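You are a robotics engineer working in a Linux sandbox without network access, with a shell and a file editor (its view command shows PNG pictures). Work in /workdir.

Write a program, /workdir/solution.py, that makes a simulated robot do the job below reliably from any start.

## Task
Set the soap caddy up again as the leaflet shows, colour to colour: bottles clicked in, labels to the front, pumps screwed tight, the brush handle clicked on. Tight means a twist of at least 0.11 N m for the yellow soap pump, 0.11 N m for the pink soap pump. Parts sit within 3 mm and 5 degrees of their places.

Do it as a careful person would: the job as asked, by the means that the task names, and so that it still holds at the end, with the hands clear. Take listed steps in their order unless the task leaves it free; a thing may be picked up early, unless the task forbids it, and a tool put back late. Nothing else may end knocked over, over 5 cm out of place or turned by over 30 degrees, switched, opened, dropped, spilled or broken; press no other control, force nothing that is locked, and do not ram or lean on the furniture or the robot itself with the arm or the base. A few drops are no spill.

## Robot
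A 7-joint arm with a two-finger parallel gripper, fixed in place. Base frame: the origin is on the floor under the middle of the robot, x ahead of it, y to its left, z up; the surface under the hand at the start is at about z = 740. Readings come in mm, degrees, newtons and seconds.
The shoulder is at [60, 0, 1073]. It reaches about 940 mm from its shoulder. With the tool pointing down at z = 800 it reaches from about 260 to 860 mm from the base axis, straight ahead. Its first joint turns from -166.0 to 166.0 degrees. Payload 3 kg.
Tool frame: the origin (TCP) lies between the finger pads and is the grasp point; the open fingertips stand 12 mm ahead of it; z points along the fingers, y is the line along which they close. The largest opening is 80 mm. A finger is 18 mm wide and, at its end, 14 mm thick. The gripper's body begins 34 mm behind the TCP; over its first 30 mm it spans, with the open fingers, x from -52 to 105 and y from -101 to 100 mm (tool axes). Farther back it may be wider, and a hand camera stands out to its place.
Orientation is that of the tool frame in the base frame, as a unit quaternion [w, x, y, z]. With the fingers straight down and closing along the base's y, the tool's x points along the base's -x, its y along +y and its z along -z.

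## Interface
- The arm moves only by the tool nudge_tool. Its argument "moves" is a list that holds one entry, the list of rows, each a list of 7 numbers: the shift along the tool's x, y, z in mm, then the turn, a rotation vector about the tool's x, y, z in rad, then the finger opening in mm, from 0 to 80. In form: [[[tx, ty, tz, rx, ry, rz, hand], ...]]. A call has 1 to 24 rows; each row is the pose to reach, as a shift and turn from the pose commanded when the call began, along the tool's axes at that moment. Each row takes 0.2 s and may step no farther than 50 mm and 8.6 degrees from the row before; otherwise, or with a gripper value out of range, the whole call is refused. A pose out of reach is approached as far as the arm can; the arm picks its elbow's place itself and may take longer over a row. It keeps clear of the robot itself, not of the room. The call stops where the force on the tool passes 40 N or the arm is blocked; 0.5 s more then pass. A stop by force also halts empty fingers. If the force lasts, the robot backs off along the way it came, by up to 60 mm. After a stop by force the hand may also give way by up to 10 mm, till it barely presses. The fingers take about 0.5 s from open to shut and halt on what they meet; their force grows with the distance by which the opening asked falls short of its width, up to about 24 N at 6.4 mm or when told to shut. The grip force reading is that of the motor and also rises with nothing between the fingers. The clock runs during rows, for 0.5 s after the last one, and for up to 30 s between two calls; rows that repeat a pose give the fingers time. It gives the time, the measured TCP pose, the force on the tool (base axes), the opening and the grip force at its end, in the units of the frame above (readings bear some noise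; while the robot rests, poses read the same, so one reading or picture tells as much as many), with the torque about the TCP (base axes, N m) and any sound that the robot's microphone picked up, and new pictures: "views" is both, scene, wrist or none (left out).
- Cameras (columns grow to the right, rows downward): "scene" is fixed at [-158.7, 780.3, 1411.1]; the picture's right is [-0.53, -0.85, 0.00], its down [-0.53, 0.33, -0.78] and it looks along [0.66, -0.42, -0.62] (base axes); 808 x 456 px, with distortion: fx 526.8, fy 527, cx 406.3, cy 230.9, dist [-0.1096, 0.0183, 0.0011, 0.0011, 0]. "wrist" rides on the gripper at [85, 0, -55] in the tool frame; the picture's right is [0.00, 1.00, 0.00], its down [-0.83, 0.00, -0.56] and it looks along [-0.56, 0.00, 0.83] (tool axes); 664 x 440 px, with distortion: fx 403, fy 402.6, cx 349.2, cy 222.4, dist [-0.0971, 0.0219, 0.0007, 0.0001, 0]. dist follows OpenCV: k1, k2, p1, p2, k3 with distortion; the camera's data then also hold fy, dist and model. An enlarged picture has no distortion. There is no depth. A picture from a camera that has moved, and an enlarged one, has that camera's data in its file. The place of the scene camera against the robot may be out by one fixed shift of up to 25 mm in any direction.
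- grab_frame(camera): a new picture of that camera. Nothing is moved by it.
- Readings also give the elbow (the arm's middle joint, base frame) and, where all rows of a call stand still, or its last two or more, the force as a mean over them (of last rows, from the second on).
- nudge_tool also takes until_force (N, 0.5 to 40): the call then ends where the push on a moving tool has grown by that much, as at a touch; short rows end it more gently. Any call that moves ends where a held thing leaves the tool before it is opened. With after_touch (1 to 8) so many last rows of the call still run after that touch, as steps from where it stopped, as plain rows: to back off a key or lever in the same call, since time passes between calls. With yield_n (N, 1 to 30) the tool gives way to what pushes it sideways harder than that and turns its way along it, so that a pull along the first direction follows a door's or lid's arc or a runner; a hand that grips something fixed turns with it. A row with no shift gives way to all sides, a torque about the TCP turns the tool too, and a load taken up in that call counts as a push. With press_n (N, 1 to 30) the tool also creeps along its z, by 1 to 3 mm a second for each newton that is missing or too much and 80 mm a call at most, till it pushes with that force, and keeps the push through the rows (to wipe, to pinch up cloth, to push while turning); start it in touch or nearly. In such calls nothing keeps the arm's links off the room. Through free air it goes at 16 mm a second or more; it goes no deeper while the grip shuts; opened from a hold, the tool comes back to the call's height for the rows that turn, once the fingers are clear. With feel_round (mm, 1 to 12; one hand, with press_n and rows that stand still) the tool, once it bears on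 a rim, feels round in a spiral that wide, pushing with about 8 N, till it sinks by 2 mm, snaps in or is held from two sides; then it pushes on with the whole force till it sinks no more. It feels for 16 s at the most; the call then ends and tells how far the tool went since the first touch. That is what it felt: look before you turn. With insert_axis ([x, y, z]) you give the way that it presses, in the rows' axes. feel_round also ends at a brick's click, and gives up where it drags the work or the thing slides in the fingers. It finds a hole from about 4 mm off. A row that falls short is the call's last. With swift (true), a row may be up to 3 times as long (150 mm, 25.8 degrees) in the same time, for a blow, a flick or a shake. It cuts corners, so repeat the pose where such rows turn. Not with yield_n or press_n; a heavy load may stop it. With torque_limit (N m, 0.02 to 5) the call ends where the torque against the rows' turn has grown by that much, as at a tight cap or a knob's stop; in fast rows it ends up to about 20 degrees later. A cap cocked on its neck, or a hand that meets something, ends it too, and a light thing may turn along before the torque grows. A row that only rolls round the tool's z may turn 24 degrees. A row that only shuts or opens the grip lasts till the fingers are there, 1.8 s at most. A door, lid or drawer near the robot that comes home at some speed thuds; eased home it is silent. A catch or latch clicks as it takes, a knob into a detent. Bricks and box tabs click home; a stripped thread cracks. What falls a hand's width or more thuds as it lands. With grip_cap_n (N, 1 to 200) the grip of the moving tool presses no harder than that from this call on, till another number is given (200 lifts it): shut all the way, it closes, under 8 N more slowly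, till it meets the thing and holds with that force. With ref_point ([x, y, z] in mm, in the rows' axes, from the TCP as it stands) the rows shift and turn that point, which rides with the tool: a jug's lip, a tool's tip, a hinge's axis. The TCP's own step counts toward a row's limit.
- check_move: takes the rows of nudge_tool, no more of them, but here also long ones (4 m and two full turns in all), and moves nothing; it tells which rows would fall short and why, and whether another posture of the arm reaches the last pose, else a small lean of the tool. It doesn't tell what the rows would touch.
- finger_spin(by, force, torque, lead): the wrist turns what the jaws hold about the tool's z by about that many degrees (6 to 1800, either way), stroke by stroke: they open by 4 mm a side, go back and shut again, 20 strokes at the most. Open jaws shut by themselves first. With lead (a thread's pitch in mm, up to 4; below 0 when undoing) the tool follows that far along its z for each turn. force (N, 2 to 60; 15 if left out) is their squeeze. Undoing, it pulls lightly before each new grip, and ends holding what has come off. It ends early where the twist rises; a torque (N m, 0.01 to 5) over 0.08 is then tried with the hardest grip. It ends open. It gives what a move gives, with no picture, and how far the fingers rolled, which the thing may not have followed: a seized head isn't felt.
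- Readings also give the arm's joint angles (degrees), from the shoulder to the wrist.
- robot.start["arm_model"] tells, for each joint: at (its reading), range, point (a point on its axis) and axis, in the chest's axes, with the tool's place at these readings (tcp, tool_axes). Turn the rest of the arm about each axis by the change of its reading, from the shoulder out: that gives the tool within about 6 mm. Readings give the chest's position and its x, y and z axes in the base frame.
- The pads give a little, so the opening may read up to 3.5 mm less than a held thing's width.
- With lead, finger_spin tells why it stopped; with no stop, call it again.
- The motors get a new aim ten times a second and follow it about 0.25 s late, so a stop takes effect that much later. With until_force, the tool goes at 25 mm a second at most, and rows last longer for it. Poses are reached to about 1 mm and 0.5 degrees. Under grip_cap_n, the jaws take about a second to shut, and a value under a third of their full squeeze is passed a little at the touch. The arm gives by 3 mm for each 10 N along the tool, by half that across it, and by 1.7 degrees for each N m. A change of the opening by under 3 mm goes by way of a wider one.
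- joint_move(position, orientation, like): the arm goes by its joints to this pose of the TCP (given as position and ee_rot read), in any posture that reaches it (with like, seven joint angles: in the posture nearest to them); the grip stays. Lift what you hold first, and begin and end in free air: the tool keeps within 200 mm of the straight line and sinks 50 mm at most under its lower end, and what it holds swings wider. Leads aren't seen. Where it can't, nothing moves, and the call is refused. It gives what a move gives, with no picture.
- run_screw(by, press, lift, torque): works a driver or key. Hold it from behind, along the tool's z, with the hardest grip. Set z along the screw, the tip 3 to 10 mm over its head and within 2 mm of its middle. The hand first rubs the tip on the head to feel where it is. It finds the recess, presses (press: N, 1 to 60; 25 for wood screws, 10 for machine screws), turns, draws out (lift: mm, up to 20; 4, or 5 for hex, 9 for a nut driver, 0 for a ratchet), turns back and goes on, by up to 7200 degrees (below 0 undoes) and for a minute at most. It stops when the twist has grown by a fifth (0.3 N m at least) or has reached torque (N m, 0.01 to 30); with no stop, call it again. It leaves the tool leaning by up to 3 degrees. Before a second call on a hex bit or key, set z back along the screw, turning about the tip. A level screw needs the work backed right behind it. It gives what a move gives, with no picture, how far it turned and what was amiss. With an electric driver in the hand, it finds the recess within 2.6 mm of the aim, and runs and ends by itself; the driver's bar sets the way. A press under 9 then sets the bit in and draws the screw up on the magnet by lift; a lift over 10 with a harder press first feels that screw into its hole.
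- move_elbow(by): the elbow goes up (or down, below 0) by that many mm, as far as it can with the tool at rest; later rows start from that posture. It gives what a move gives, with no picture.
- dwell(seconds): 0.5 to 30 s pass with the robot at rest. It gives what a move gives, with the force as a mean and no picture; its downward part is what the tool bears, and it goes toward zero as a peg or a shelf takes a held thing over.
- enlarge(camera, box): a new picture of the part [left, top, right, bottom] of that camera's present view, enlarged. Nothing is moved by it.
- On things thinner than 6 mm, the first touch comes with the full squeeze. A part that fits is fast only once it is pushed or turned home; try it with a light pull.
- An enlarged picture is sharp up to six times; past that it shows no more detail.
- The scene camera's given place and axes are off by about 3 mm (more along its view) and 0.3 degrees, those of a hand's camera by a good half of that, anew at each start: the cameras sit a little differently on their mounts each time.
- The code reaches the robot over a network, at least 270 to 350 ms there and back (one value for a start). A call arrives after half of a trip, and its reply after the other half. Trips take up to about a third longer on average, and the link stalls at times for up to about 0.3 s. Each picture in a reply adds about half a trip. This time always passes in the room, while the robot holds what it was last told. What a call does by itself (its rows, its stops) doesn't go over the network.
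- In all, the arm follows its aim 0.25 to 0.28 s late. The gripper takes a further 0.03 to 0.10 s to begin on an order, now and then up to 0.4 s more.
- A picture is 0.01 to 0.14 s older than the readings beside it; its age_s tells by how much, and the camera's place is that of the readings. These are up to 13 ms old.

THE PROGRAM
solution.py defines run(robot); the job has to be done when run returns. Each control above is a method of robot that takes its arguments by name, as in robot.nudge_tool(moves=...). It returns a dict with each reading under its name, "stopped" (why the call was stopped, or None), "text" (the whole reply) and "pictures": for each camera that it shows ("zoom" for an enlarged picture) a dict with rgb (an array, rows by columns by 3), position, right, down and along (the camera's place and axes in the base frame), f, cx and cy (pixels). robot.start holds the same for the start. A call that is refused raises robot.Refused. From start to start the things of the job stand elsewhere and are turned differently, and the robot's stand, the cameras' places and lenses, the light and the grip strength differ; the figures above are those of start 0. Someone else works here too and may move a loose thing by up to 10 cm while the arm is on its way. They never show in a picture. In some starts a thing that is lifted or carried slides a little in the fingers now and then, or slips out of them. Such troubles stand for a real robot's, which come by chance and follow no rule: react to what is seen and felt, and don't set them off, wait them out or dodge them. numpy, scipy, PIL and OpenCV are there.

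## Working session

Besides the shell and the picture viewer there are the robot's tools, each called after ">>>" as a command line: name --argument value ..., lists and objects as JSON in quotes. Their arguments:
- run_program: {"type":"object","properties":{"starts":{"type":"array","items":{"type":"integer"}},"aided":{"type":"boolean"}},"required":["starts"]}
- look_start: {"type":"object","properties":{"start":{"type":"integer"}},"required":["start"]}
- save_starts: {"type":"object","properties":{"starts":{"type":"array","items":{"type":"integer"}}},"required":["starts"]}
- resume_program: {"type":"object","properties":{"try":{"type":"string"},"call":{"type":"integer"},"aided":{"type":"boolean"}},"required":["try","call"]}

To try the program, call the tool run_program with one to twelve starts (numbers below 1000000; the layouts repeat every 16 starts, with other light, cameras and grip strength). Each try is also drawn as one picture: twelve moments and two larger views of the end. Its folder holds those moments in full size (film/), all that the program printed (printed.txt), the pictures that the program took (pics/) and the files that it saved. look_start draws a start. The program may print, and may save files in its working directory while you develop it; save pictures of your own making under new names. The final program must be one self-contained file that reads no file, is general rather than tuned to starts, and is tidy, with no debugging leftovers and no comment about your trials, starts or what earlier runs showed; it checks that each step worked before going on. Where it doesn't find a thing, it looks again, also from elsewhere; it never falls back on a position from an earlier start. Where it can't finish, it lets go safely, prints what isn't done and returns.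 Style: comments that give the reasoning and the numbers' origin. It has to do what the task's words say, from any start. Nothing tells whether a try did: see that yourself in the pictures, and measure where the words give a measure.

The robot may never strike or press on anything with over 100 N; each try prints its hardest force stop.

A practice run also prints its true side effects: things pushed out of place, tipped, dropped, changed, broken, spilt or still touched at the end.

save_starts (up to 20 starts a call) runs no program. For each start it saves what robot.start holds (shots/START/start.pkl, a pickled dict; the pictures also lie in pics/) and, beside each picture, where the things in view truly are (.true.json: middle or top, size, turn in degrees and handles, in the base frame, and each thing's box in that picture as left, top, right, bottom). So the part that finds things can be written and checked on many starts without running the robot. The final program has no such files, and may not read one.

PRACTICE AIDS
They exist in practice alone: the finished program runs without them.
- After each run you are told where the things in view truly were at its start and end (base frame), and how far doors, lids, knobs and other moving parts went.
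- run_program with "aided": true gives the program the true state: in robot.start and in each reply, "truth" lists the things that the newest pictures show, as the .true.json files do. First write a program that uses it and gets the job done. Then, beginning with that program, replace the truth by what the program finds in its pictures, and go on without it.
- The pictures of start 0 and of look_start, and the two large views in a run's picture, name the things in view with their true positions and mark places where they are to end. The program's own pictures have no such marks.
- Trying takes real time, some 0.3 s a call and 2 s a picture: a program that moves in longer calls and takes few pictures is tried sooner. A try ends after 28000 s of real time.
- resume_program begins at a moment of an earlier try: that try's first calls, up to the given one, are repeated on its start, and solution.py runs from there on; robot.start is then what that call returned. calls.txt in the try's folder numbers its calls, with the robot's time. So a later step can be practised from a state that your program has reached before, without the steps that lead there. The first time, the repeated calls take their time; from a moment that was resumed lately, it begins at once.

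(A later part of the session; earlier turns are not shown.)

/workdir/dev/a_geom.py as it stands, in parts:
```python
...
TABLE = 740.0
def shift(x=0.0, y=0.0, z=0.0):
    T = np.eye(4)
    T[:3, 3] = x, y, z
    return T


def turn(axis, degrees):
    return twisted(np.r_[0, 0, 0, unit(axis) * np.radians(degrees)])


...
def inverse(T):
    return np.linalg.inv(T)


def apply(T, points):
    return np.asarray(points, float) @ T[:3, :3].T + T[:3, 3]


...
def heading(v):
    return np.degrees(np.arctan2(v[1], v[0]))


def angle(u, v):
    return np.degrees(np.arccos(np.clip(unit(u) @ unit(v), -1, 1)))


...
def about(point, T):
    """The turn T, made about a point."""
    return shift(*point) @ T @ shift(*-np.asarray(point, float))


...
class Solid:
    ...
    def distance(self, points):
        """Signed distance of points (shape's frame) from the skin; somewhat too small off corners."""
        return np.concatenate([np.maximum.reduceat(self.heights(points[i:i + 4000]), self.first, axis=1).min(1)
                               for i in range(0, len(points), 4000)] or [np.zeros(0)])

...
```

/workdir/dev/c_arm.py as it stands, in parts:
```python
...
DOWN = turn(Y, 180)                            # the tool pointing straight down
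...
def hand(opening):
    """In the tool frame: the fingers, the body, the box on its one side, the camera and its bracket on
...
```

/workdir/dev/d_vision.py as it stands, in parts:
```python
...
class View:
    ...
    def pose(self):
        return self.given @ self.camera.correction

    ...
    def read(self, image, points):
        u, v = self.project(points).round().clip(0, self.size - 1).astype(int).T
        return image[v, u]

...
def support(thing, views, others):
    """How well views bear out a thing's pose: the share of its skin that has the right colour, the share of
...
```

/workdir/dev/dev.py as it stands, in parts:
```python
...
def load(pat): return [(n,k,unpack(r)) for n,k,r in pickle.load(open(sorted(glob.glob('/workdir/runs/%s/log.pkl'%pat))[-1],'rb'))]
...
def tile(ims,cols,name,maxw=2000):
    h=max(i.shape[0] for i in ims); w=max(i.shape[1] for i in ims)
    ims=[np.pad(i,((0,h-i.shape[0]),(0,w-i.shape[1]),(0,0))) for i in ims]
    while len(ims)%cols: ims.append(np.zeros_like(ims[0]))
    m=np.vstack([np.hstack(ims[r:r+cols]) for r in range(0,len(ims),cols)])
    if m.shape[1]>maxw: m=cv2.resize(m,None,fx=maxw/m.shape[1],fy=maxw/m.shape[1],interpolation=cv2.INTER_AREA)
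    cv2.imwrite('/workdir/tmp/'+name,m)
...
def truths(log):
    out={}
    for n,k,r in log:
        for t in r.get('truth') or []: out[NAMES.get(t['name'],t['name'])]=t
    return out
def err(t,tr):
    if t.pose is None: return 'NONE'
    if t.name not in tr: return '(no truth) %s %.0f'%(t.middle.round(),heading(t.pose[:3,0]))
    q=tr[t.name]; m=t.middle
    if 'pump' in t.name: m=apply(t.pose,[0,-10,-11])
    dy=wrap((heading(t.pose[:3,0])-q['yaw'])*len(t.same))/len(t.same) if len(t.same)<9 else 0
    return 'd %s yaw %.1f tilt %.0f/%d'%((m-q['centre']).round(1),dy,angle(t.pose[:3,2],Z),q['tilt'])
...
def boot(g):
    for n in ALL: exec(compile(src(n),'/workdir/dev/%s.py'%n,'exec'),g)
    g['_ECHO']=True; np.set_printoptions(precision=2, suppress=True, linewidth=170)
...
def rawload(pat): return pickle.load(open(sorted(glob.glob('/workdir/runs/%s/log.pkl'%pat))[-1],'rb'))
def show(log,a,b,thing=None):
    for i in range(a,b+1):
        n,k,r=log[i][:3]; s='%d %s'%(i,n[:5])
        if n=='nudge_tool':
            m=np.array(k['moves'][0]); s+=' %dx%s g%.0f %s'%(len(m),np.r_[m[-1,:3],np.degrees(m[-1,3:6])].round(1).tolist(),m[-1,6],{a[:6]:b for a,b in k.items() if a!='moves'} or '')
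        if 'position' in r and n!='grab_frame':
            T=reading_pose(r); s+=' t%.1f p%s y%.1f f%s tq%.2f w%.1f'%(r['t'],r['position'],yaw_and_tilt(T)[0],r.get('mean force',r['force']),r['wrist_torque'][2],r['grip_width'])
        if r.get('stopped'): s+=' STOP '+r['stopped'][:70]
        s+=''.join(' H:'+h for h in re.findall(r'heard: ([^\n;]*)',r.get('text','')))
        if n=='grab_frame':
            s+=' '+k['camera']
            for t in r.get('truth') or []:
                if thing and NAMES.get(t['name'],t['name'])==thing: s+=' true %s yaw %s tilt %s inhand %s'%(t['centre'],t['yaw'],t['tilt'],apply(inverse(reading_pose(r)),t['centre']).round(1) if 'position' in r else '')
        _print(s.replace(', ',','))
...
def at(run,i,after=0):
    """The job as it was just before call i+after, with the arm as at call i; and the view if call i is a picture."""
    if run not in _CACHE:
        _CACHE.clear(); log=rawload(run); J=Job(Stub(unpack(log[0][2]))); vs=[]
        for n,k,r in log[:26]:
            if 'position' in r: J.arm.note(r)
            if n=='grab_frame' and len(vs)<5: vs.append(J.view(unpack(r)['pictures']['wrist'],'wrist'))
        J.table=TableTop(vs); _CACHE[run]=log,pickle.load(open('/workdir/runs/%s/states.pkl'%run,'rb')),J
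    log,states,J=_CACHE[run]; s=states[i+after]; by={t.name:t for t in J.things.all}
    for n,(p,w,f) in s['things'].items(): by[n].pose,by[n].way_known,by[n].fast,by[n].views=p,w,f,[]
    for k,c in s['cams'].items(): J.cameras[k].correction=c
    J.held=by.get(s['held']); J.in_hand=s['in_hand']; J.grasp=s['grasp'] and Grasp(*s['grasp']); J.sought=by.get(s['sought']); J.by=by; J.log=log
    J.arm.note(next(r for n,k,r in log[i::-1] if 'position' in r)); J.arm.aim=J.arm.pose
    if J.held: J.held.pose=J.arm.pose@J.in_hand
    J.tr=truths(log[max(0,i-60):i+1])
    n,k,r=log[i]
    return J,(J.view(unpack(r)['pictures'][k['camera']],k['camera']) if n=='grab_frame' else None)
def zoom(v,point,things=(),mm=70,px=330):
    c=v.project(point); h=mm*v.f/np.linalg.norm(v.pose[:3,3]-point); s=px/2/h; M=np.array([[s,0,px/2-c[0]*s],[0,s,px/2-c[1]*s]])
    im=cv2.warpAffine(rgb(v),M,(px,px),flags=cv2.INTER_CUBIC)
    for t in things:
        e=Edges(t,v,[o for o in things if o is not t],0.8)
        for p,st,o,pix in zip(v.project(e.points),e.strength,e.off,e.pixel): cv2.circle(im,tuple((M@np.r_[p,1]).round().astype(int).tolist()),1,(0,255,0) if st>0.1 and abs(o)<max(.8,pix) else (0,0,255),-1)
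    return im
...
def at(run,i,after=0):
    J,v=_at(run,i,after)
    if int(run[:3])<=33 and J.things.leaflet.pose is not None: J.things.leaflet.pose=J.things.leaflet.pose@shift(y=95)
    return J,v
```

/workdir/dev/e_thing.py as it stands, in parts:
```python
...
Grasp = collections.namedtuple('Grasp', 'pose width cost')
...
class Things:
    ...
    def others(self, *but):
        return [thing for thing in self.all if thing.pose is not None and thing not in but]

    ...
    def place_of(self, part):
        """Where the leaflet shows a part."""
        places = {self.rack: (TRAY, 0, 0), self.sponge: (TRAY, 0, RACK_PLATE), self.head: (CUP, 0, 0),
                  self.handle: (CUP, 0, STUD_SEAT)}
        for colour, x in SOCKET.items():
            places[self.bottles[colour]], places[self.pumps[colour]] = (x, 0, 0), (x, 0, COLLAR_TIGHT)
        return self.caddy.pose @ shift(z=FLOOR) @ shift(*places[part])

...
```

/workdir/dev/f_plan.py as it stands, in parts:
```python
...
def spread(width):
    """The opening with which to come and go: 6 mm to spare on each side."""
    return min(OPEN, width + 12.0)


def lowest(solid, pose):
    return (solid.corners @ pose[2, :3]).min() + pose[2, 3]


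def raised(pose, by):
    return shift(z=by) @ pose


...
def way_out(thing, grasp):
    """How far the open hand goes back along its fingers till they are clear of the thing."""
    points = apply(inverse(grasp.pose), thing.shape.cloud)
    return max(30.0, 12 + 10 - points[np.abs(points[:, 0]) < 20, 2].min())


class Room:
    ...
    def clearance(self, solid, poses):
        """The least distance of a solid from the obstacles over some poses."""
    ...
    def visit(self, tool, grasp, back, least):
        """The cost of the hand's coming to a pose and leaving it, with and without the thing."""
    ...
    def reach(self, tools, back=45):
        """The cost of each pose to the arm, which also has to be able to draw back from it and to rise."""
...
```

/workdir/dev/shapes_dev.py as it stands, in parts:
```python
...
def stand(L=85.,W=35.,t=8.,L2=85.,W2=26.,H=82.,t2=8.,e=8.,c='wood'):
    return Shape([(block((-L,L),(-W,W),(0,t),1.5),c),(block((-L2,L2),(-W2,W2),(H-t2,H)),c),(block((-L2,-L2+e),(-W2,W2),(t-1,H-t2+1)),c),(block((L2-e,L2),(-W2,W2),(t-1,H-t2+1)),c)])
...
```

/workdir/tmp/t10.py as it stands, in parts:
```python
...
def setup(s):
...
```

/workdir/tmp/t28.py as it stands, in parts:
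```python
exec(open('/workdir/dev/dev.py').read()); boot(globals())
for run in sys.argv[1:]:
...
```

```bash
cd /workdir; export OMP_NUM_THREADS=1 OPENBLAS_NUM_THREADS=1; sed -n 1,224p dev/a_geom.py
```

```text
import collections
import functools
import heapq
import itertools
import re

import cv2
import numpy as np
from scipy.spatial import ConvexHull
from scipy.spatial.transform import Rotation

# ---------------------------------------------------------------------------
# Poses: 4 x 4 matrices, in mm and degrees
# ---------------------------------------------------------------------------

X, Y, Z = np.eye(3)
TABLE = 740.0


def shift(x=0.0, y=0.0, z=0.0):
    T = np.eye(4)
    T[:3, 3] = x, y, z
    return T


def turn(axis, degrees):
    return twisted(np.r_[0, 0, 0, unit(axis) * np.radians(degrees)])


def unit(v):
    v = np.asarray(v, float)
    return v / np.maximum(np.linalg.norm(v, axis=-1, keepdims=True), 1e-9)


def inverse(T):
    return np.linalg.inv(T)


def apply(T, points):
    return np.asarray(points, float) @ T[:3, :3].T + T[:3, 3]


def rotvec(T):
    return Rotation.from_matrix(T[..., :3, :3]).as_rotvec()


def twisted(twist):
    """The pose made of a shift and a rotation vector (rad); many at once if given in rows."""
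    twist = np.asarray(twist, float)
    rows = twist.reshape(-1, 6)
    T = np.tile(np.eye(4), (len(rows), 1, 1))
    T[:, :3, :3], T[:, :3, 3] = Rotation.from_rotvec(rows[:, 3:]).as_matrix(), rows[:, :3]
    return T.reshape(twist.shape[:-1] + (4, 4))


def gap(A, B):
    """How far two poses are apart: mm and degrees."""
    return np.linalg.norm(A[:3, 3] - B[:3, 3]), np.degrees(np.linalg.norm(rotvec(inverse(A) @ B)))


def twist_of(T):
    return np.concatenate([T[..., :3, 3], rotvec(T)], axis=-1)


def heading(v):
    return np.degrees(np.arctan2(v[1], v[0]))


def angle(u, v):
    return np.degrees(np.arccos(np.clip(unit(u) @ unit(v), -1, 1)))


def wrap(degrees):
    return (degrees + 180) % 360 - 180


def about(point, T):
    """The turn T, made about a point."""
    return shift(*point) @ T @ shift(*-np.asarray(point, float))


def swing(u, v):
    """The smallest turn that takes direction u into v."""
    axis = np.cross(u, v)
    if np.linalg.norm(axis) < 1e-9:
        axis = np.cross(u, [0.6, 0.64, 0.48])
    return turn(axis, angle(u, v))


# ---------------------------------------------------------------------------
# Shapes: unions of convex pieces, used both for seeing and for keeping clear
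# ---------------------------------------------------------------------------

def block(xs, ys, zs, rounding=0.0):
    corners = np.array(list(itertools.product(xs, ys, zs)), float)
    if not rounding:
        return corners
    outward = np.sign(corners - corners.mean(0))
    octant = unit([p for p in itertools.product(range(4), repeat=3) if sum(p) == 3])
    return np.vstack([c + rounding * s * (octant - 1) for c, s in zip(corners, outward)])


def lathe(*profile, sides=24, at=(0, 0)):
    """A round piece from (radius, height) pairs."""
    a = np.arange(sides) * 2 * np.pi / sides
    return np.vstack([np.c_[at[0] + r * np.cos(a), at[1] + r * np.sin(a), np.full(sides, z)] for r, z in profile])


def rod(a, b, radius):
    a, b = np.asarray(a, float), np.asarray(b, float)
    return apply(shift(*a) @ swing(Z, unit(b - a)), lathe((radius, 0), (radius, np.linalg.norm(b - a)), sides=12))


def wall(outline, section):
    """The mitred pieces of a closed wall; the section holds (outward offset, height) pairs."""
    outline = np.asarray(outline, float)
    along = unit(np.roll(outline, -1, 0) - outline)
    out = np.c_[along[:, 1], -along[:, 0]]
    before = np.roll(out, 1, 0)
    mitre = (out + before) / (1 + (out * before).sum(1, keepdims=True))
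    ribs = [np.array([[*(p + d * m), z] for d, z in section]) for p, m in zip(outline, mitre)]
    return [np.vstack([ribs[i - 1], ribs[i]]) for i in range(len(ribs))]


def oblong(x, half_x, half_y):
    return [(x - half_x, -half_y), (x + half_x, -half_y), (x + half_x, half_y), (x - half_x, half_y)]


class Solid:
    """A union of convex pieces, each given by its corner points and kept as the planes of its faces."""

    def __init__(self, pieces):
        self.hulls = [ConvexHull(corners) for corners in pieces]
        planes = [h.equations[np.unique(h.equations.round(3), axis=0, return_index=True)[1]] for h in self.hulls]
        self.planes = np.vstack(planes).astype(np.float32)
        self.first = np.cumsum([0] + [len(p) for p in planes[:-1]])
        self.corners = np.vstack(pieces)
        self.middle = (self.corners.min(0) + self.corners.max(0)) / 2
        self.radius = np.linalg.norm(self.corners - self.middle, axis=1).max()

    def heights(self, points):
        return points.astype(np.float32) @ self.planes[:, :3].T + self.planes[:, 3]

    def distance(self, points):
        """Signed distance of points (shape's frame) from the skin; somewhat too small off corners."""
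        return np.concatenate([np.maximum.reduceat(self.heights(points[i:i + 4000]), self.first, axis=1).min(1)
                               for i in range(0, len(points), 4000)] or [np.zeros(0)])

    def hides(self, points, eye, grow=-0.15):
        """Whether the shape, grown by so many mm, stands between each point and the eye."""
        hidden = np.zeros(len(points), bool)
        rays = unit(points - eye)
        near = np.linalg.norm(np.cross(rays, self.middle - eye), axis=1) < self.radius + grow + 1
        if near.any():
            a, b = self.heights(points[near]) - grow, self.heights(eye[None]) - grow
            with np.errstate(divide='ignore', invalid='ignore'):
                cut = a / (a - b)
            enter = np.maximum.reduceat(np.where(a > 0, np.where(b > 0, 2, cut), 0), self.first, axis=1)
            leave = np.minimum.reduceat(np.where((b > 0) & (a <= 0), cut, 1), self.first, axis=1)
            hidden[near] = (enter < leave).any(1)
        return hidden


class Shape(Solid):
    """A solid made of (corner points, colour) pairs, with points along its edges and over its skin."""

    def __init__(self, pieces, spacing=3.0):
        super().__init__([corners for corners, _ in pieces])
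        self.colours = np.array([colour for _, colour in pieces])
        skin = np.vstack([self._skin(hull, spacing * 1.3, k) for k, hull in enumerate(self.hulls)])
        skin = skin[self.distance(skin[:, :3] + 0.2 * skin[:, 3:6]) > 0]
        self.skin, self.skin_normal, self.skin_colour = skin[:, :3], skin[:, 3:6], self.colours[skin[:, 6].astype(int)]
        edges = np.vstack([self._edges(hull, spacing, k) for k, hull in enumerate(self.hulls)])
        p, n0, n1 = edges[:, :3], edges[:, 6:9], edges[:, 9:12]

        def in_other(points, depth=0.0):
            inside = np.maximum.reduceat(self.heights(points), self.first, axis=1) < -depth
            inside[np.arange(len(points)), edges[:, 13].astype(int)] = False
            return inside.any(1)

        # Where another piece buries the edge, or carries one of its faces on, there is no edge to see.
        keep = ~in_other(p, 0.1)
        for n, other in ((n0, n1), (n1, n0)):
            past = p + 0.3 * unit(other - n * (n * other).sum(1)[:, None])
            keep &= ~in_other(past - 0.1 * n) | in_other(past + 0.1 * n)
        edges = edges[keep]
        self.edge, self.edge_along, self.edge_n0, self.edge_n1 = (edges[:, i:i + 3] for i in (0, 3, 6, 9))
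        self.edge_length = edges[:, 12]
        self.edge_sharp = (self.edge_n0 * self.edge_n1).sum(1) < np.cos(np.radians(52))
        self.cloud = np.vstack([self.skin, self.edge[self.edge_sharp]])

    @staticmethod
    def _edges(hull, spacing, k):
        rows = []
        normals = hull.equations[:, :3]
        for i, (face, neighbours) in enumerate(zip(hull.simplices, hull.neighbors)):
            for corner, j in enumerate(neighbours):
                if j > i and normals[i] @ normals[j] < 0.9995:
                    a, b = hull.points[face[corner - 1]], hull.points[face[corner - 2]]
                    length = np.linalg.norm(b - a)
                    n = max(1, round(length / spacing))
                    rest = np.r_[(b - a) / length, normals[i], normals[j], length / n, k]
                    rows.append(np.c_[a + (np.arange(n)[:, None] + 0.5) / n * (b - a), np.tile(rest, (n, 1))])
        return np.vstack(rows)

    @staticmethod
    def _skin(hull, spacing, k):
        """Evenly scattered points (an additive low-discrepancy sequence) with their normals."""
        a, b, c = hull.points[hull.simplices].transpose(1, 0, 2)
        area = np.cumsum(np.linalg.norm(np.cross(b - a, c - a), axis=1) / 2)
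        n = max(12, int(area[-1] / spacing ** 2))
        face = np.searchsorted(area, (np.arange(n) + 0.5) / n * area[-1])
        u, v = (np.arange(n)[:, None] * [0.754878, 0.569840] % 1).T[:, :, None]
        u = np.sqrt(u)
        return np.c_[a[face] + u * (b - a)[face] + u * v * (c - b)[face], hull.equations[face, :3], np.full(n, k)]

    def outline(self, eye):
        """The edge points seen from the eye: their indices, and which of them are on a silhouette."""
        to_eye = unit(eye - self.edge)
        f0, f1 = (self.edge_n0 * to_eye).sum(1), (self.edge_n1 * to_eye).sum(1)
        rim = (f0 > 0) != (f1 > 0)
        seen = np.flatnonzero(rim | (self.edge_sharp & (f0 > 0)))
        seen = seen[~self.hides(self.edge[seen] + 0.4 * to_eye[seen], eye)]
        return seen, rim[seen]
```

```bash
cd /workdir; export OMP_NUM_THREADS=1 OPENBLAS_NUM_THREADS=1; cat > tmp/t29.py <<'E'
# Monte Carlo: which grasp families reach a pump / handle that lies near the carrying path
__name__='x'; exec(open('/workdir/tmp/t10.py').read())
rng=np.random.default_rng(1)
def scene(s,which):
    J=setup(s); T=J.things
    for th in (T.rack,T.sponge,T.head,*T.bottles.values()): th.pose=T.place_of(th)
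    y,p=T.pumps.values()
    if T.stand.pose is None: T.stand.pose=shift(*p.pose[:2,3],TABLE)@turn(Z,heading(p.pose[:3,0]))
    t={'y':y,'p':p,'h':T.handle}[which]
    if which!='y': y.pose=T.place_of(y)
    if which=='h': p.pose=T.place_of(p)
    return J,t,t.pose[:3,3].copy(),T.place_of(t)[:3,3]
def lay(J,t,a,b):
    room=J.room(t)
    while True:
        c=a+rng.uniform(0,1)*(b-a)+rng.normal(size=3)*45
        R=turn(Z,rng.uniform(0,360))@turn(Y,90+(rng.choice([0,10]) if t.spouted else -1.5))@turn(Z,rng.choice([15,165]))
        P=shift(*c[:2],0)@R@shift(*-t.shape.middle); P=raised(P,TABLE+0.6-lowest(t.shape,P))
        if room.clearance(t.shape,[P])>0.3: t.pose=P; return room
def family(t,waists,skews,rolls,leans=(0,15,-15,30,-30,45,-45,60,-60)):
    level=heading(np.cross(Z,t.pose[2,:3]))-90
    for z,w in waists:
        for sk in skews:
            for lean in leans:
                for yaw in [level+r+f for r in rolls for f in (0,180)]:
                    for back in (8,4,0):
                        g=shift(0,0,z)@turn(Z,yaw)@turn(Y,90+lean)@DOWN@shift(z=-back)
                        if (t.pose@g)[2,2]>-0.4:
                            g=shift(0,0,z)@turn(Z,yaw)@turn(Y,-90-lean)@DOWN@shift(z=-back)
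                        yield g,inverse(t.pose)@about(apply(t.pose,[0,0,z]),turn(Z,sk))@t.pose@g,w,w+(18*np.tan(np.radians(abs(sk)))+w*(1/np.cos(np.radians(sk))-1))
def ok(room,t,fam):
    for g0,g,w,span in fam:
        tool=t.pose@g
        if lowest(hand(round(spread(span))),tool)<TABLE+2: continue
        if room.clearance(hand(round(spread(span))),[tool])<2: continue
        if hand(w+7).distance(apply(inverse(g0),t.shape.cloud)).min()<2.5 or hand(round(spread(span))).distance(apply(inverse(g),t.shape.cloud)).min()<2.5: continue
        G=Grasp(g,round(span),0)
        if room.visit(tool,G,way_out(t,G),2.0)<np.inf and room.reach([tool])[0][0]<np.inf: return True
    return False
which=sys.argv[1]; res=[]
for s in map(int,sys.argv[2:]):
    J,t,a,b=scene(s,which)
    for k in range(6):
        room=lay(J,t,a,b)
        if which=='h': A=[(97,25),(80,24)]; B=[(60,23),(40,22),(20,21),(8,19),(108,25)]; C=[(97,25),(60,23),(20,21)]
        else: A=[(9,34),(41,23)]; B=[(-20,6),(-42,6),(-64,6)]; C=B
        r=[ok(room,t,family(t,A,[0],[0]))]
        r.append(r[-1] or ok(room,t,family(t,A,[0],[12,-12,24,-24])))
        r.append(r[-1] or ok(room,t,family(t,B,[0],[0])))
        r.append(r[-1] or ok(room,t,family(t,B,[0],[12,-12,24,-24])))
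        r.append(r[-1] or ok(room,t,family(t,C,[25,-25,45,-45],[0])))
        r.append(r[-1] or ok(room,t,family(t,C,[60,-60],[0])))
        res.append(r)
_print(which,len(res),np.mean(res,0))
E
(timeout 570 python tmp/t29.py p 0 2 3 5 9 12 > tmp/o1.txt 2>&1 & timeout 570 python tmp/t29.py h 0 2 3 5 9 12 > tmp/o2.txt 2>&1; wait); tail -qn 1 tmp/o1.txt tmp/o2.txt
```

```text
p 36 [0.44 0.56 0.61 0.83 0.83 0.83]
h 36 [0.22 0.22 0.58 0.58 0.75 0.75]
```

```bash
cd /workdir; export OMP_NUM_THREADS=1 OPENBLAS_NUM_THREADS=1; python - <<'E'
s=open('tmp/t29.py').read()
s=s.replace("        res.append(r)\n","""        res.append(r)
        if not r[-1]:
            im=np.full((330,330,3),255,np.uint8)
            for th in J.things.others():
                p=apply(th.pose,th.shape.cloud); p=p[np.argsort(p[:,2])]; uv=((p-t.middle)[:,:2]*[1,-1]*0.8+165).astype(int)
                for (u,v),z in zip(uv,p[:,2]): cv2.circle(im,(int(u),int(v)),1,(0,0,255) if th is t else (int(max(0,220-(z-740)*1.6)),)*3,-1)
            ims.append(im)
""").replace("res=[]","res=[]; ims=[]")+"\ntile(ims,5,'b_%s.png'%which)\n"
open('tmp/t29.py','w').write(s)
E
(timeout 570 python tmp/t29.py p 0 2 3 5 9 12 > tmp/o1.txt 2>&1 & timeout 570 python tmp/t29.py h 0 2 3 5 9 12 > tmp/o2.txt 2>&1; wait); tail -qn 1 tmp/o1.txt tmp/o2.txt; python -c "
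import cv2,numpy as np
cv2.imwrite('tmp/a.png',np.vstack([cv2.imread('tmp/b_p.png'),cv2.imread('tmp/b_h.png')]))"
```

```text
p 36 [0.44 0.56 0.61 0.83 0.83 0.83]
h 36 [0.22 0.22 0.58 0.58 0.75 0.75]
```

View /workdir/tmp/a.png

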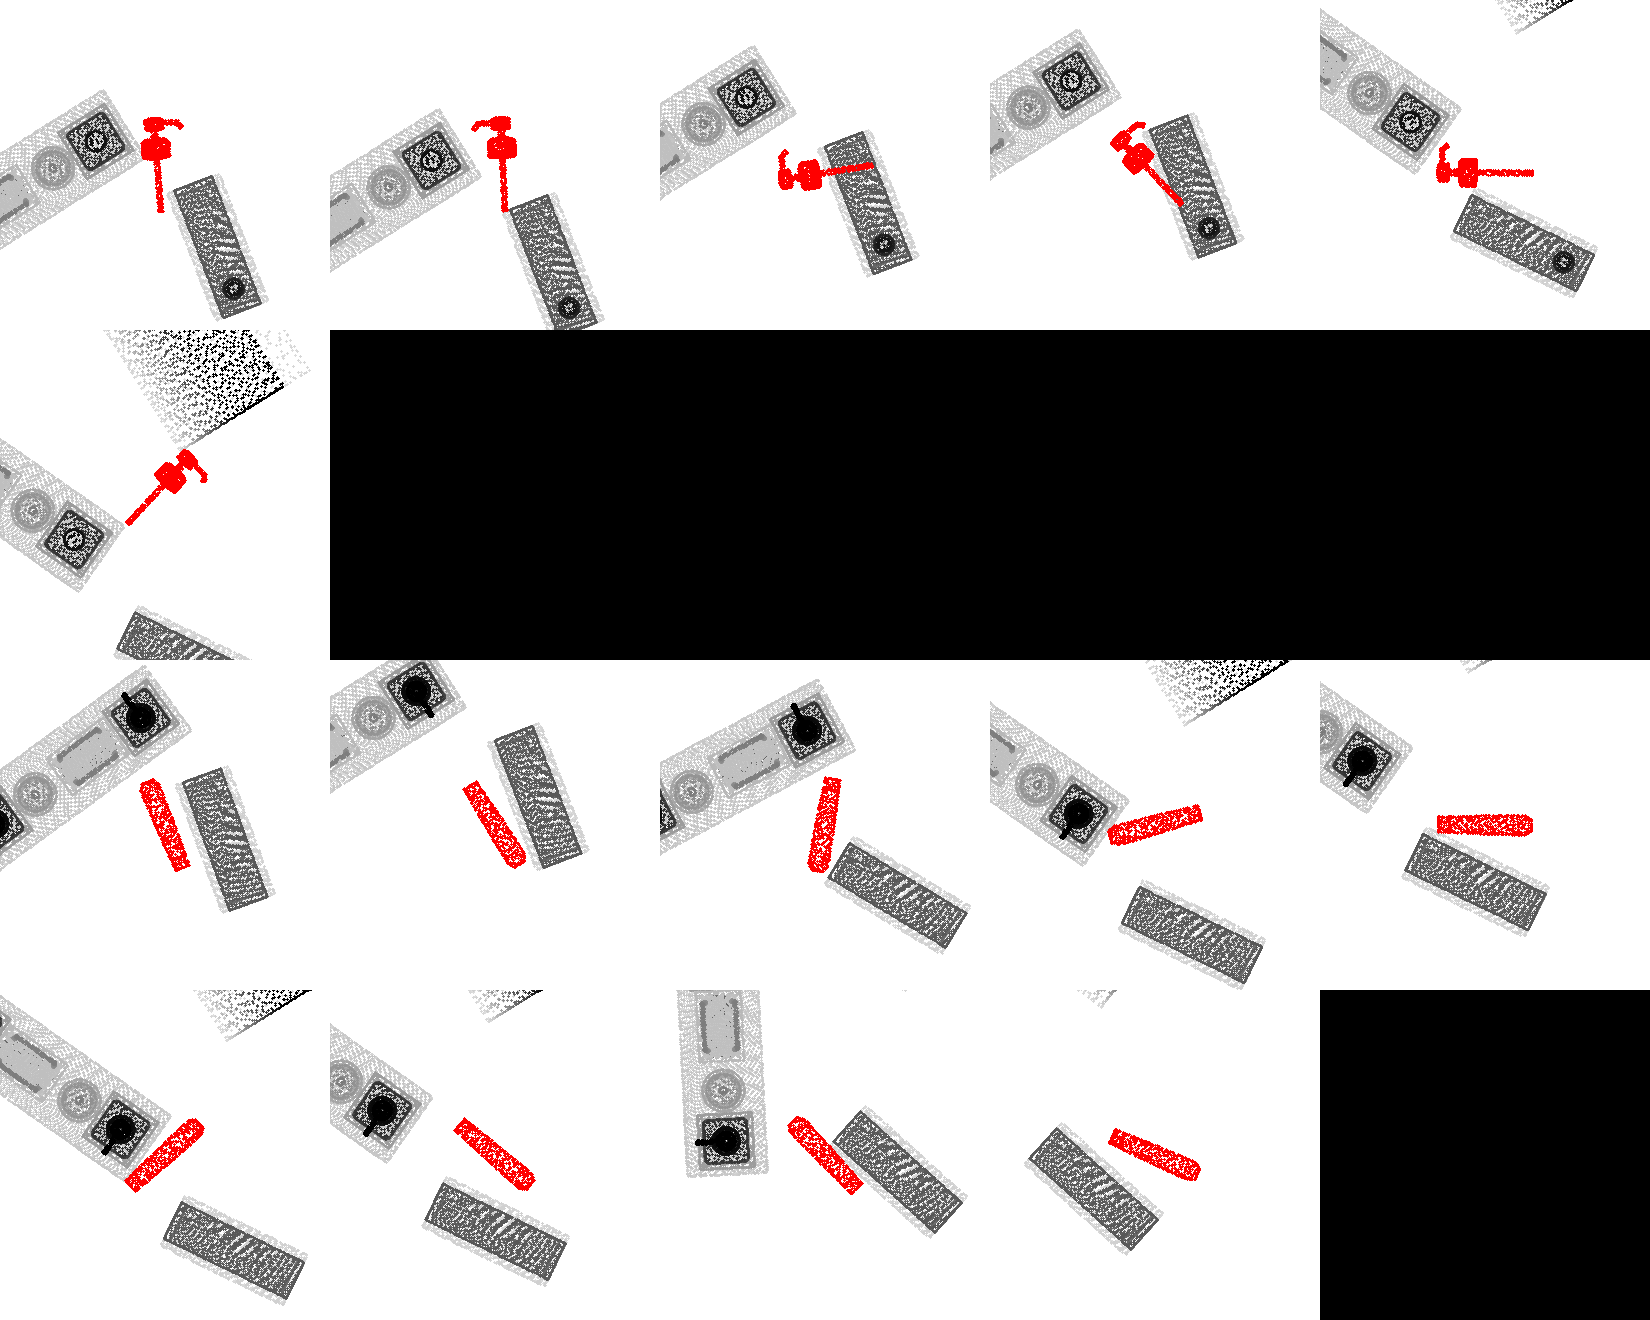

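```bash
cd /workdir; export OMP_NUM_THREADS=1 OPENBLAS_NUM_THREADS=1; sed -n '/plan sponge/,/plan brush head/p' runs/035_start69/notes.txt | cut -c1-170; python - <<'E'
exec(open('/workdir/dev/dev.py').read()); boot(globals())
run='035_start69'; log=rawload(run); last=None
for i in range(60,135):
    q=[(t['name'][-6:],t['centre'],t['yaw'],t['tilt']) for t in log[i][2].get('truth') or [] if 'sponge' in t['name']]
    if q and q!=last and log[i][0]=='grab_frame': _print(i,str(q).replace('.0','')); last=q
ims=[]
for i in range(75,125):
    if log[i][0]=='grab_frame' and log[i][1]['camera']=='wrist':
        J,v=at(run,i,1); 
        if J.by['rack'].pose is not None: ims.append(zoom(v,J.by['rack'].middle,[J.by['rack']],mm=90,px=300)); cv2.putText(ims[-1],str(i),(5,20),0,0.7,(0,255,255),2)
tile(ims[:12],6,'a.png')
E
```

```text
[68] plan sponge 2.89 tilt [0.0, 0.0] [-0.0, 0.0, 57.0]
[80] in hand sponge 0.96 [-0.2, 0.31, 0.15, 0.13, -0.56, -0.0]
[85] PRINT sponge in place: LET FALL at 0.90
[89] done sponge in place False
[100] way sponge 0.54
[100] done sponge found True
[100] plan sponge 4.07 tilt [0.0, 0.0] [-0.0, 0.0, 57.0]
[112] in hand sponge 0.95 [-0.15, 0.32, -0.38, -0.05, -0.36, 0.02]
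[118] in hand sponge 0.95 [0.38, 0.73, 4.8, -0.23, 0.77, 0.03]
[118] track caddy [-0.97, -1.25] 0.06
[118] track rack [-1.14, -0.58] 0.37
[121] seat sponge high 6.98 [-0.57, 0.73] [0.5, 0.5, 3.5] []
[122] in hand sponge 0.91 [-0.37, 0.61, 0.98, -0.13, 0.03, 0.01]
[122] seat sponge high 6.01 [-0.54, -0.1] [0.5, 0.5, 3.5] []
[123] seat sponge high 2.52 [-2.05, 0.53] [-1.0, -4.6, 10.1] []
[126] done sponge in place True
[126] way brush head inf
[126] plan brush head 2.93 tilt [0.0, 0.0] [0.0, -0.0, 36.0]
62 [('e rack', [410, 335, 797], 28, 12), ('sponge', [567, -29, 768], 3, 0)]
68 [('e rack', [404, 333, 781], 28, 6), ('sponge', [567, -29, 768], 3, 0)]
80 [('e rack', [404, 333, 781], 28, 6), ('sponge', [567, -29, 780], 3, 1)]
90 [('sponge', [419, 106, 768], 3, 0)]
91 [('e rack', [404, 333, 781], 28, 6), ('sponge', [419, 106, 768], 3, 0)]
107 [('sponge', [419, 106, 768], 3, 0)]
112 [('sponge', [420, 107, 779], 3, 0)]
118 [('e rack', [404, 333, 781], 28, 6), ('sponge', [411, 335, 829], -152, 0)]
122 [('e rack', [404, 332, 781], 28, 6), ('sponge', [407, 333, 792], -152, 1)]
126 [('e rack', [399, 331, 781], 28, 7), ('sponge', [404, 333, 790], -151, 7)]
130 [('sponge', [404, 333, 790], -151, 7)]
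131 [('e rack', [399, 331, 781], 28, 7), ('sponge', [404, 333, 790], -151, 7)]
```

View /workdir/tmp/a.png

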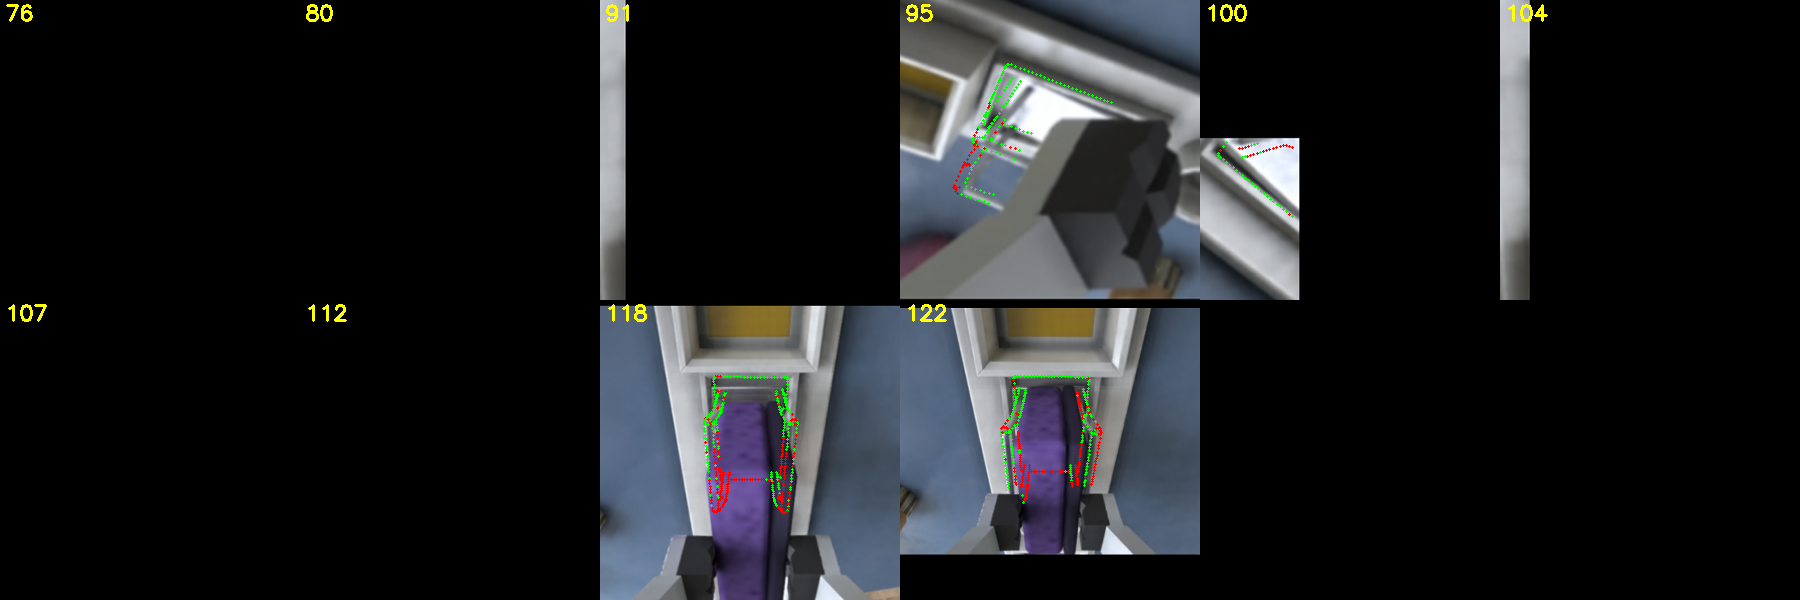

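```bash
cd /workdir; export OMP_NUM_THREADS=1 OPENBLAS_NUM_THREADS=1; sed -n '/plan rack/,/plan sponge/p' runs/035_start69/notes.txt | cut -c1-170; python - <<'E'
exec(open('/workdir/dev/dev.py').read()); boot(globals())
run='035_start69'; log=rawload(run); show(log,55,68,'rack'); ims=[]
for i in range(50,69):
    if log[i][0]=='grab_frame' and log[i][1]['camera']=='wrist':
        J,v=at(run,i,1); t=J.by['rack']
        if J.held: t.pose=J.arm.pose@J.in_hand
        ims.append(zoom(v,t.middle,[t],mm=70,px=450)); cv2.putText(ims[-1],str(i),(5,20),0,0.7,(0,255,255),2); _print(i,err(t,truths([log[i]])))
tile(ims[-4:],4,'a.png')
E
```

```text
[45] plan rack 6.85 tilt [0.0, 32.0] [-23.0, 0.0, 41.0]
[57] in hand rack 0.67 [0.62, -0.02, 11.35, -0.73, -12.33, 0.2]
[62] in hand rack 0.74 [-7.01, -0.34, 2.25, 1.05, -5.61, -0.01]
[62] track caddy [0.84, 1.05] 0.05
[65] seat rack high 0.84 [0.47, -0.07] [0.1, -0.5, 3.5] []
[65] seat rack high 0.84 [0.47, -0.07] [0.1, -0.5, 3.5] []
[68] done rack in place True
[68] way sponge 0.65
[68] plan sponge 2.89 tilt [0.0, 0.0] [-0.0, 0.0, 57.0]
55 nudge 1x[0.0,0.0,0.0,0.0,0.0,0.0] g0  t136.1 p[151.6,361.1,781.7] y-42.0 f[0.06,-0.08,0.01] tq0.00 w42.9
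56 nudge 2x[6.5,0.0,-10.5,0.1,0.1,-0.1] g0  t138.1 p[151.5,360.7,794.2] y-42.1 f[-0.3,-1.6,-1.2] tq-0.01 w42.3
57 grab_ wrist true [136.0,374.0,763.0] yaw -42.0 tilt 0 inhand 
58 check
59 nudge 3x[28.9,-0.4,-46.2,0.0,-0.1,0.1] g0  t141.1 p[150.4,360.8,847.1] y-42.1 f[0.4,0.3,-0.2] tq-0.02 w42.3
60 nudge 15x[-185.6,179.6,-117.3,43.9,10.4,-55.2] g0  t145.0 p[434.2,346.6,848.9] y28.0 f[-0.1,0.0,-0.5] tq0.00 w42.3
61 nudge 2x[-17.8,0.4,17.8,0.0,0.1,-0.0] g0  t146.3 p[433.8,347.2,822.6] y27.9 f[0.1,-0.1,-0.1] tq-0.01 w42.3
62 grab_ wrist true [410.0,335.0,797.0] yaw 28.0 tilt 12 inhand 
63 nudge 2x[5.9,0.8,-4.1,-0.9,5.7,-0.1] g0  t148.6 p[432.7,347.3,830.3] y28.0 f[0.2,0.6,0.1] tq-0.04 w42.3
64 nudge 2x[-6.2,-0.0,5.1,0.0,-0.1,0.1] g0 {'until_': 3.5} t149.8 p[432.9,347.4,821.9] y27.7 f[-0.1,0.3,-0.7] tq0.00 w42.3
65 nudge 16x[0.0,0.0,0.0,0.0,0.0,0.0] g0 {'press_': 4,'insert': [-0.7700567884361,0.0018303380530478308,0.6379727207695414],'yield_': 1} t153.9 p[433.2,347.7,810.9] y27.5 f[-0.26,-0.21,1.47] tq0.00 w42.3
66 nudge 1x[0.0,0.0,0.0,0.0,0.0,0.0] g56  t155.0 p[432.6,346.8,809.9] y27.5 f[0.05,-0.33,0.68] tq0.02 w56.5
67 nudge 4x[-0.1,-0.4,-29.0,-0.0,-0.0,0.0] g56  t156.7 p[452.8,357.7,829.1] y27.6 f[0.1,0.5,0.4] tq0.02 w56.5
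68 grab_ wrist true [404.0,333.0,781.0] yaw 28.0 tilt 6 inhand 
53 d [ 1.4 -0.5 -0.2] yaw -0.2 tilt 0/0
57 d [-2.9  3.6 -1.6] yaw -0.9 tilt 13/0
62 d [  2.1  -0.6 -10.6] yaw 0.1 tilt 6/12
68 d [ 5.5  0.7 -4.3] yaw -1.3 tilt 0/6
```

View /workdir/tmp/a.png

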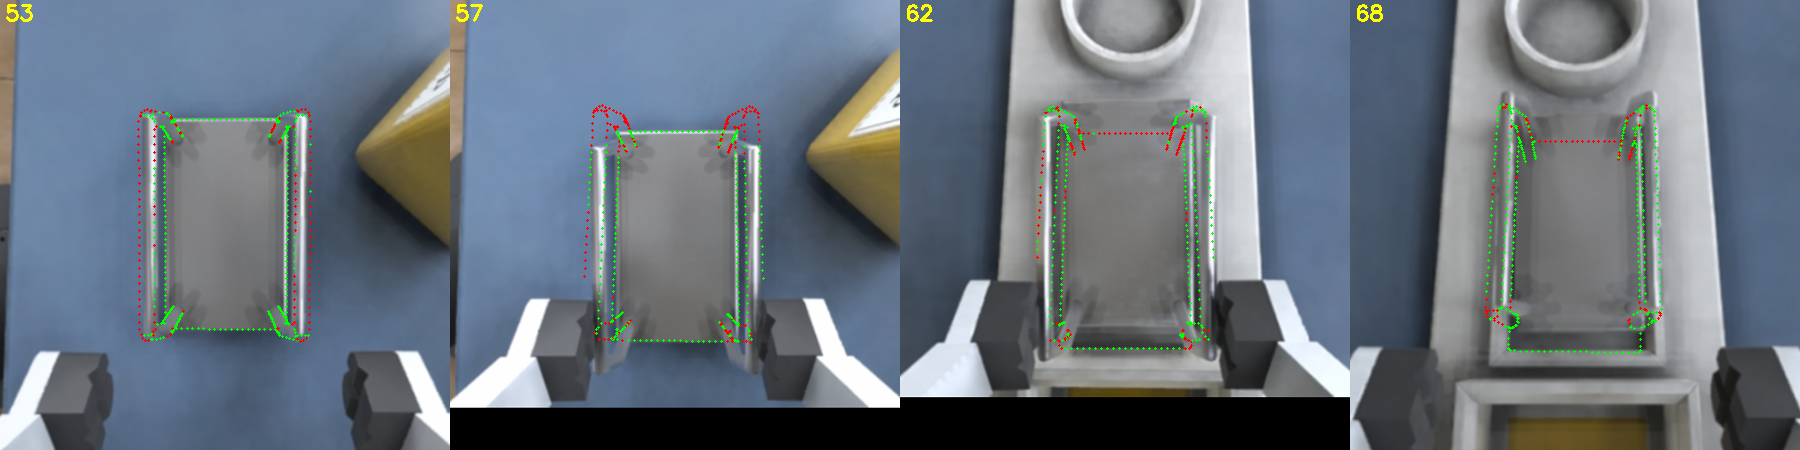

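```bash
cd /workdir; export OMP_NUM_THREADS=1 OPENBLAS_NUM_THREADS=1; cat > tmp/t30.py <<'E'
exec(open('/workdir/dev/dev.py').read()); boot(globals())
data=[]
for d in sorted(glob.glob('/workdir/runs/03[345]_start*')):
    run=os.path.basename(d); log=rawload(run); st=pickle.load(open(d+'/states.pkl','rb')); groups={}
    for i in range(21,110):
        if log[i][0]=='grab_frame' and log[i][1]['camera']=='wrist' and i+1 in st and i>=38:
            s=st[i+1]; tr=truths([log[i]])
            if s['held'] or s['things']['rack'][0] is None or 'rack' not in tr or tr['rack']['tilt']>1: continue
            if 'sponge' in tr and np.linalg.norm(np.subtract(tr['sponge']['centre'],tr['rack']['centre']))<40: continue
            J,v=at(run,i,1); t=J.by['rack']
            if np.linalg.norm(v.pose[:3,3]-t.middle)<330 and support(t,[v],J.things.others(t))[2]>0.9:
                data.append((run,i,np.linalg.norm(v.pose[:3,3]-t.middle),90-angle(v.pose[:3,3]-t.middle,Z),heading(apply(inverse(t.pose),v.pose[:3,3])),tr['rack']['centre'][2],zoom(v,t.middle,[],mm=55,px=400),zoom(v,t.middle,[t],mm=55,px=400)))
pickle.dump([d[:6] for d in data],open('/workdir/tmp/rackviews.pkl','wb'))
_print(len(data)); data.sort(key=lambda d:d[3]+d[2]/10)
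for d in data[:8]: _print(d[0],d[1],np.round(d[2:6]))
tile([d[6] for d in data[:8:2]]+[d[7] for d in data[:8:2]]+[d[6] for d in data[1:8:2]],4,'a.png')
E
python tmp/t30.py
```

```text
82
033_start38 51 [ 151.   36. -179.  763.]
034_start55 64 [147.  42.   1. 777.]
034_start55 48 [149.  43.  -0. 763.]
034_start61 51 [132.  49.   0. 763.]
035_start64 47 [134.  50.  -1. 763.]
033_start40 55 [131.  51.  -0. 763.]
033_start45 88 [126.  51. 179. 777.]
034_start57 51 [132.  51. 180. 763.]
```

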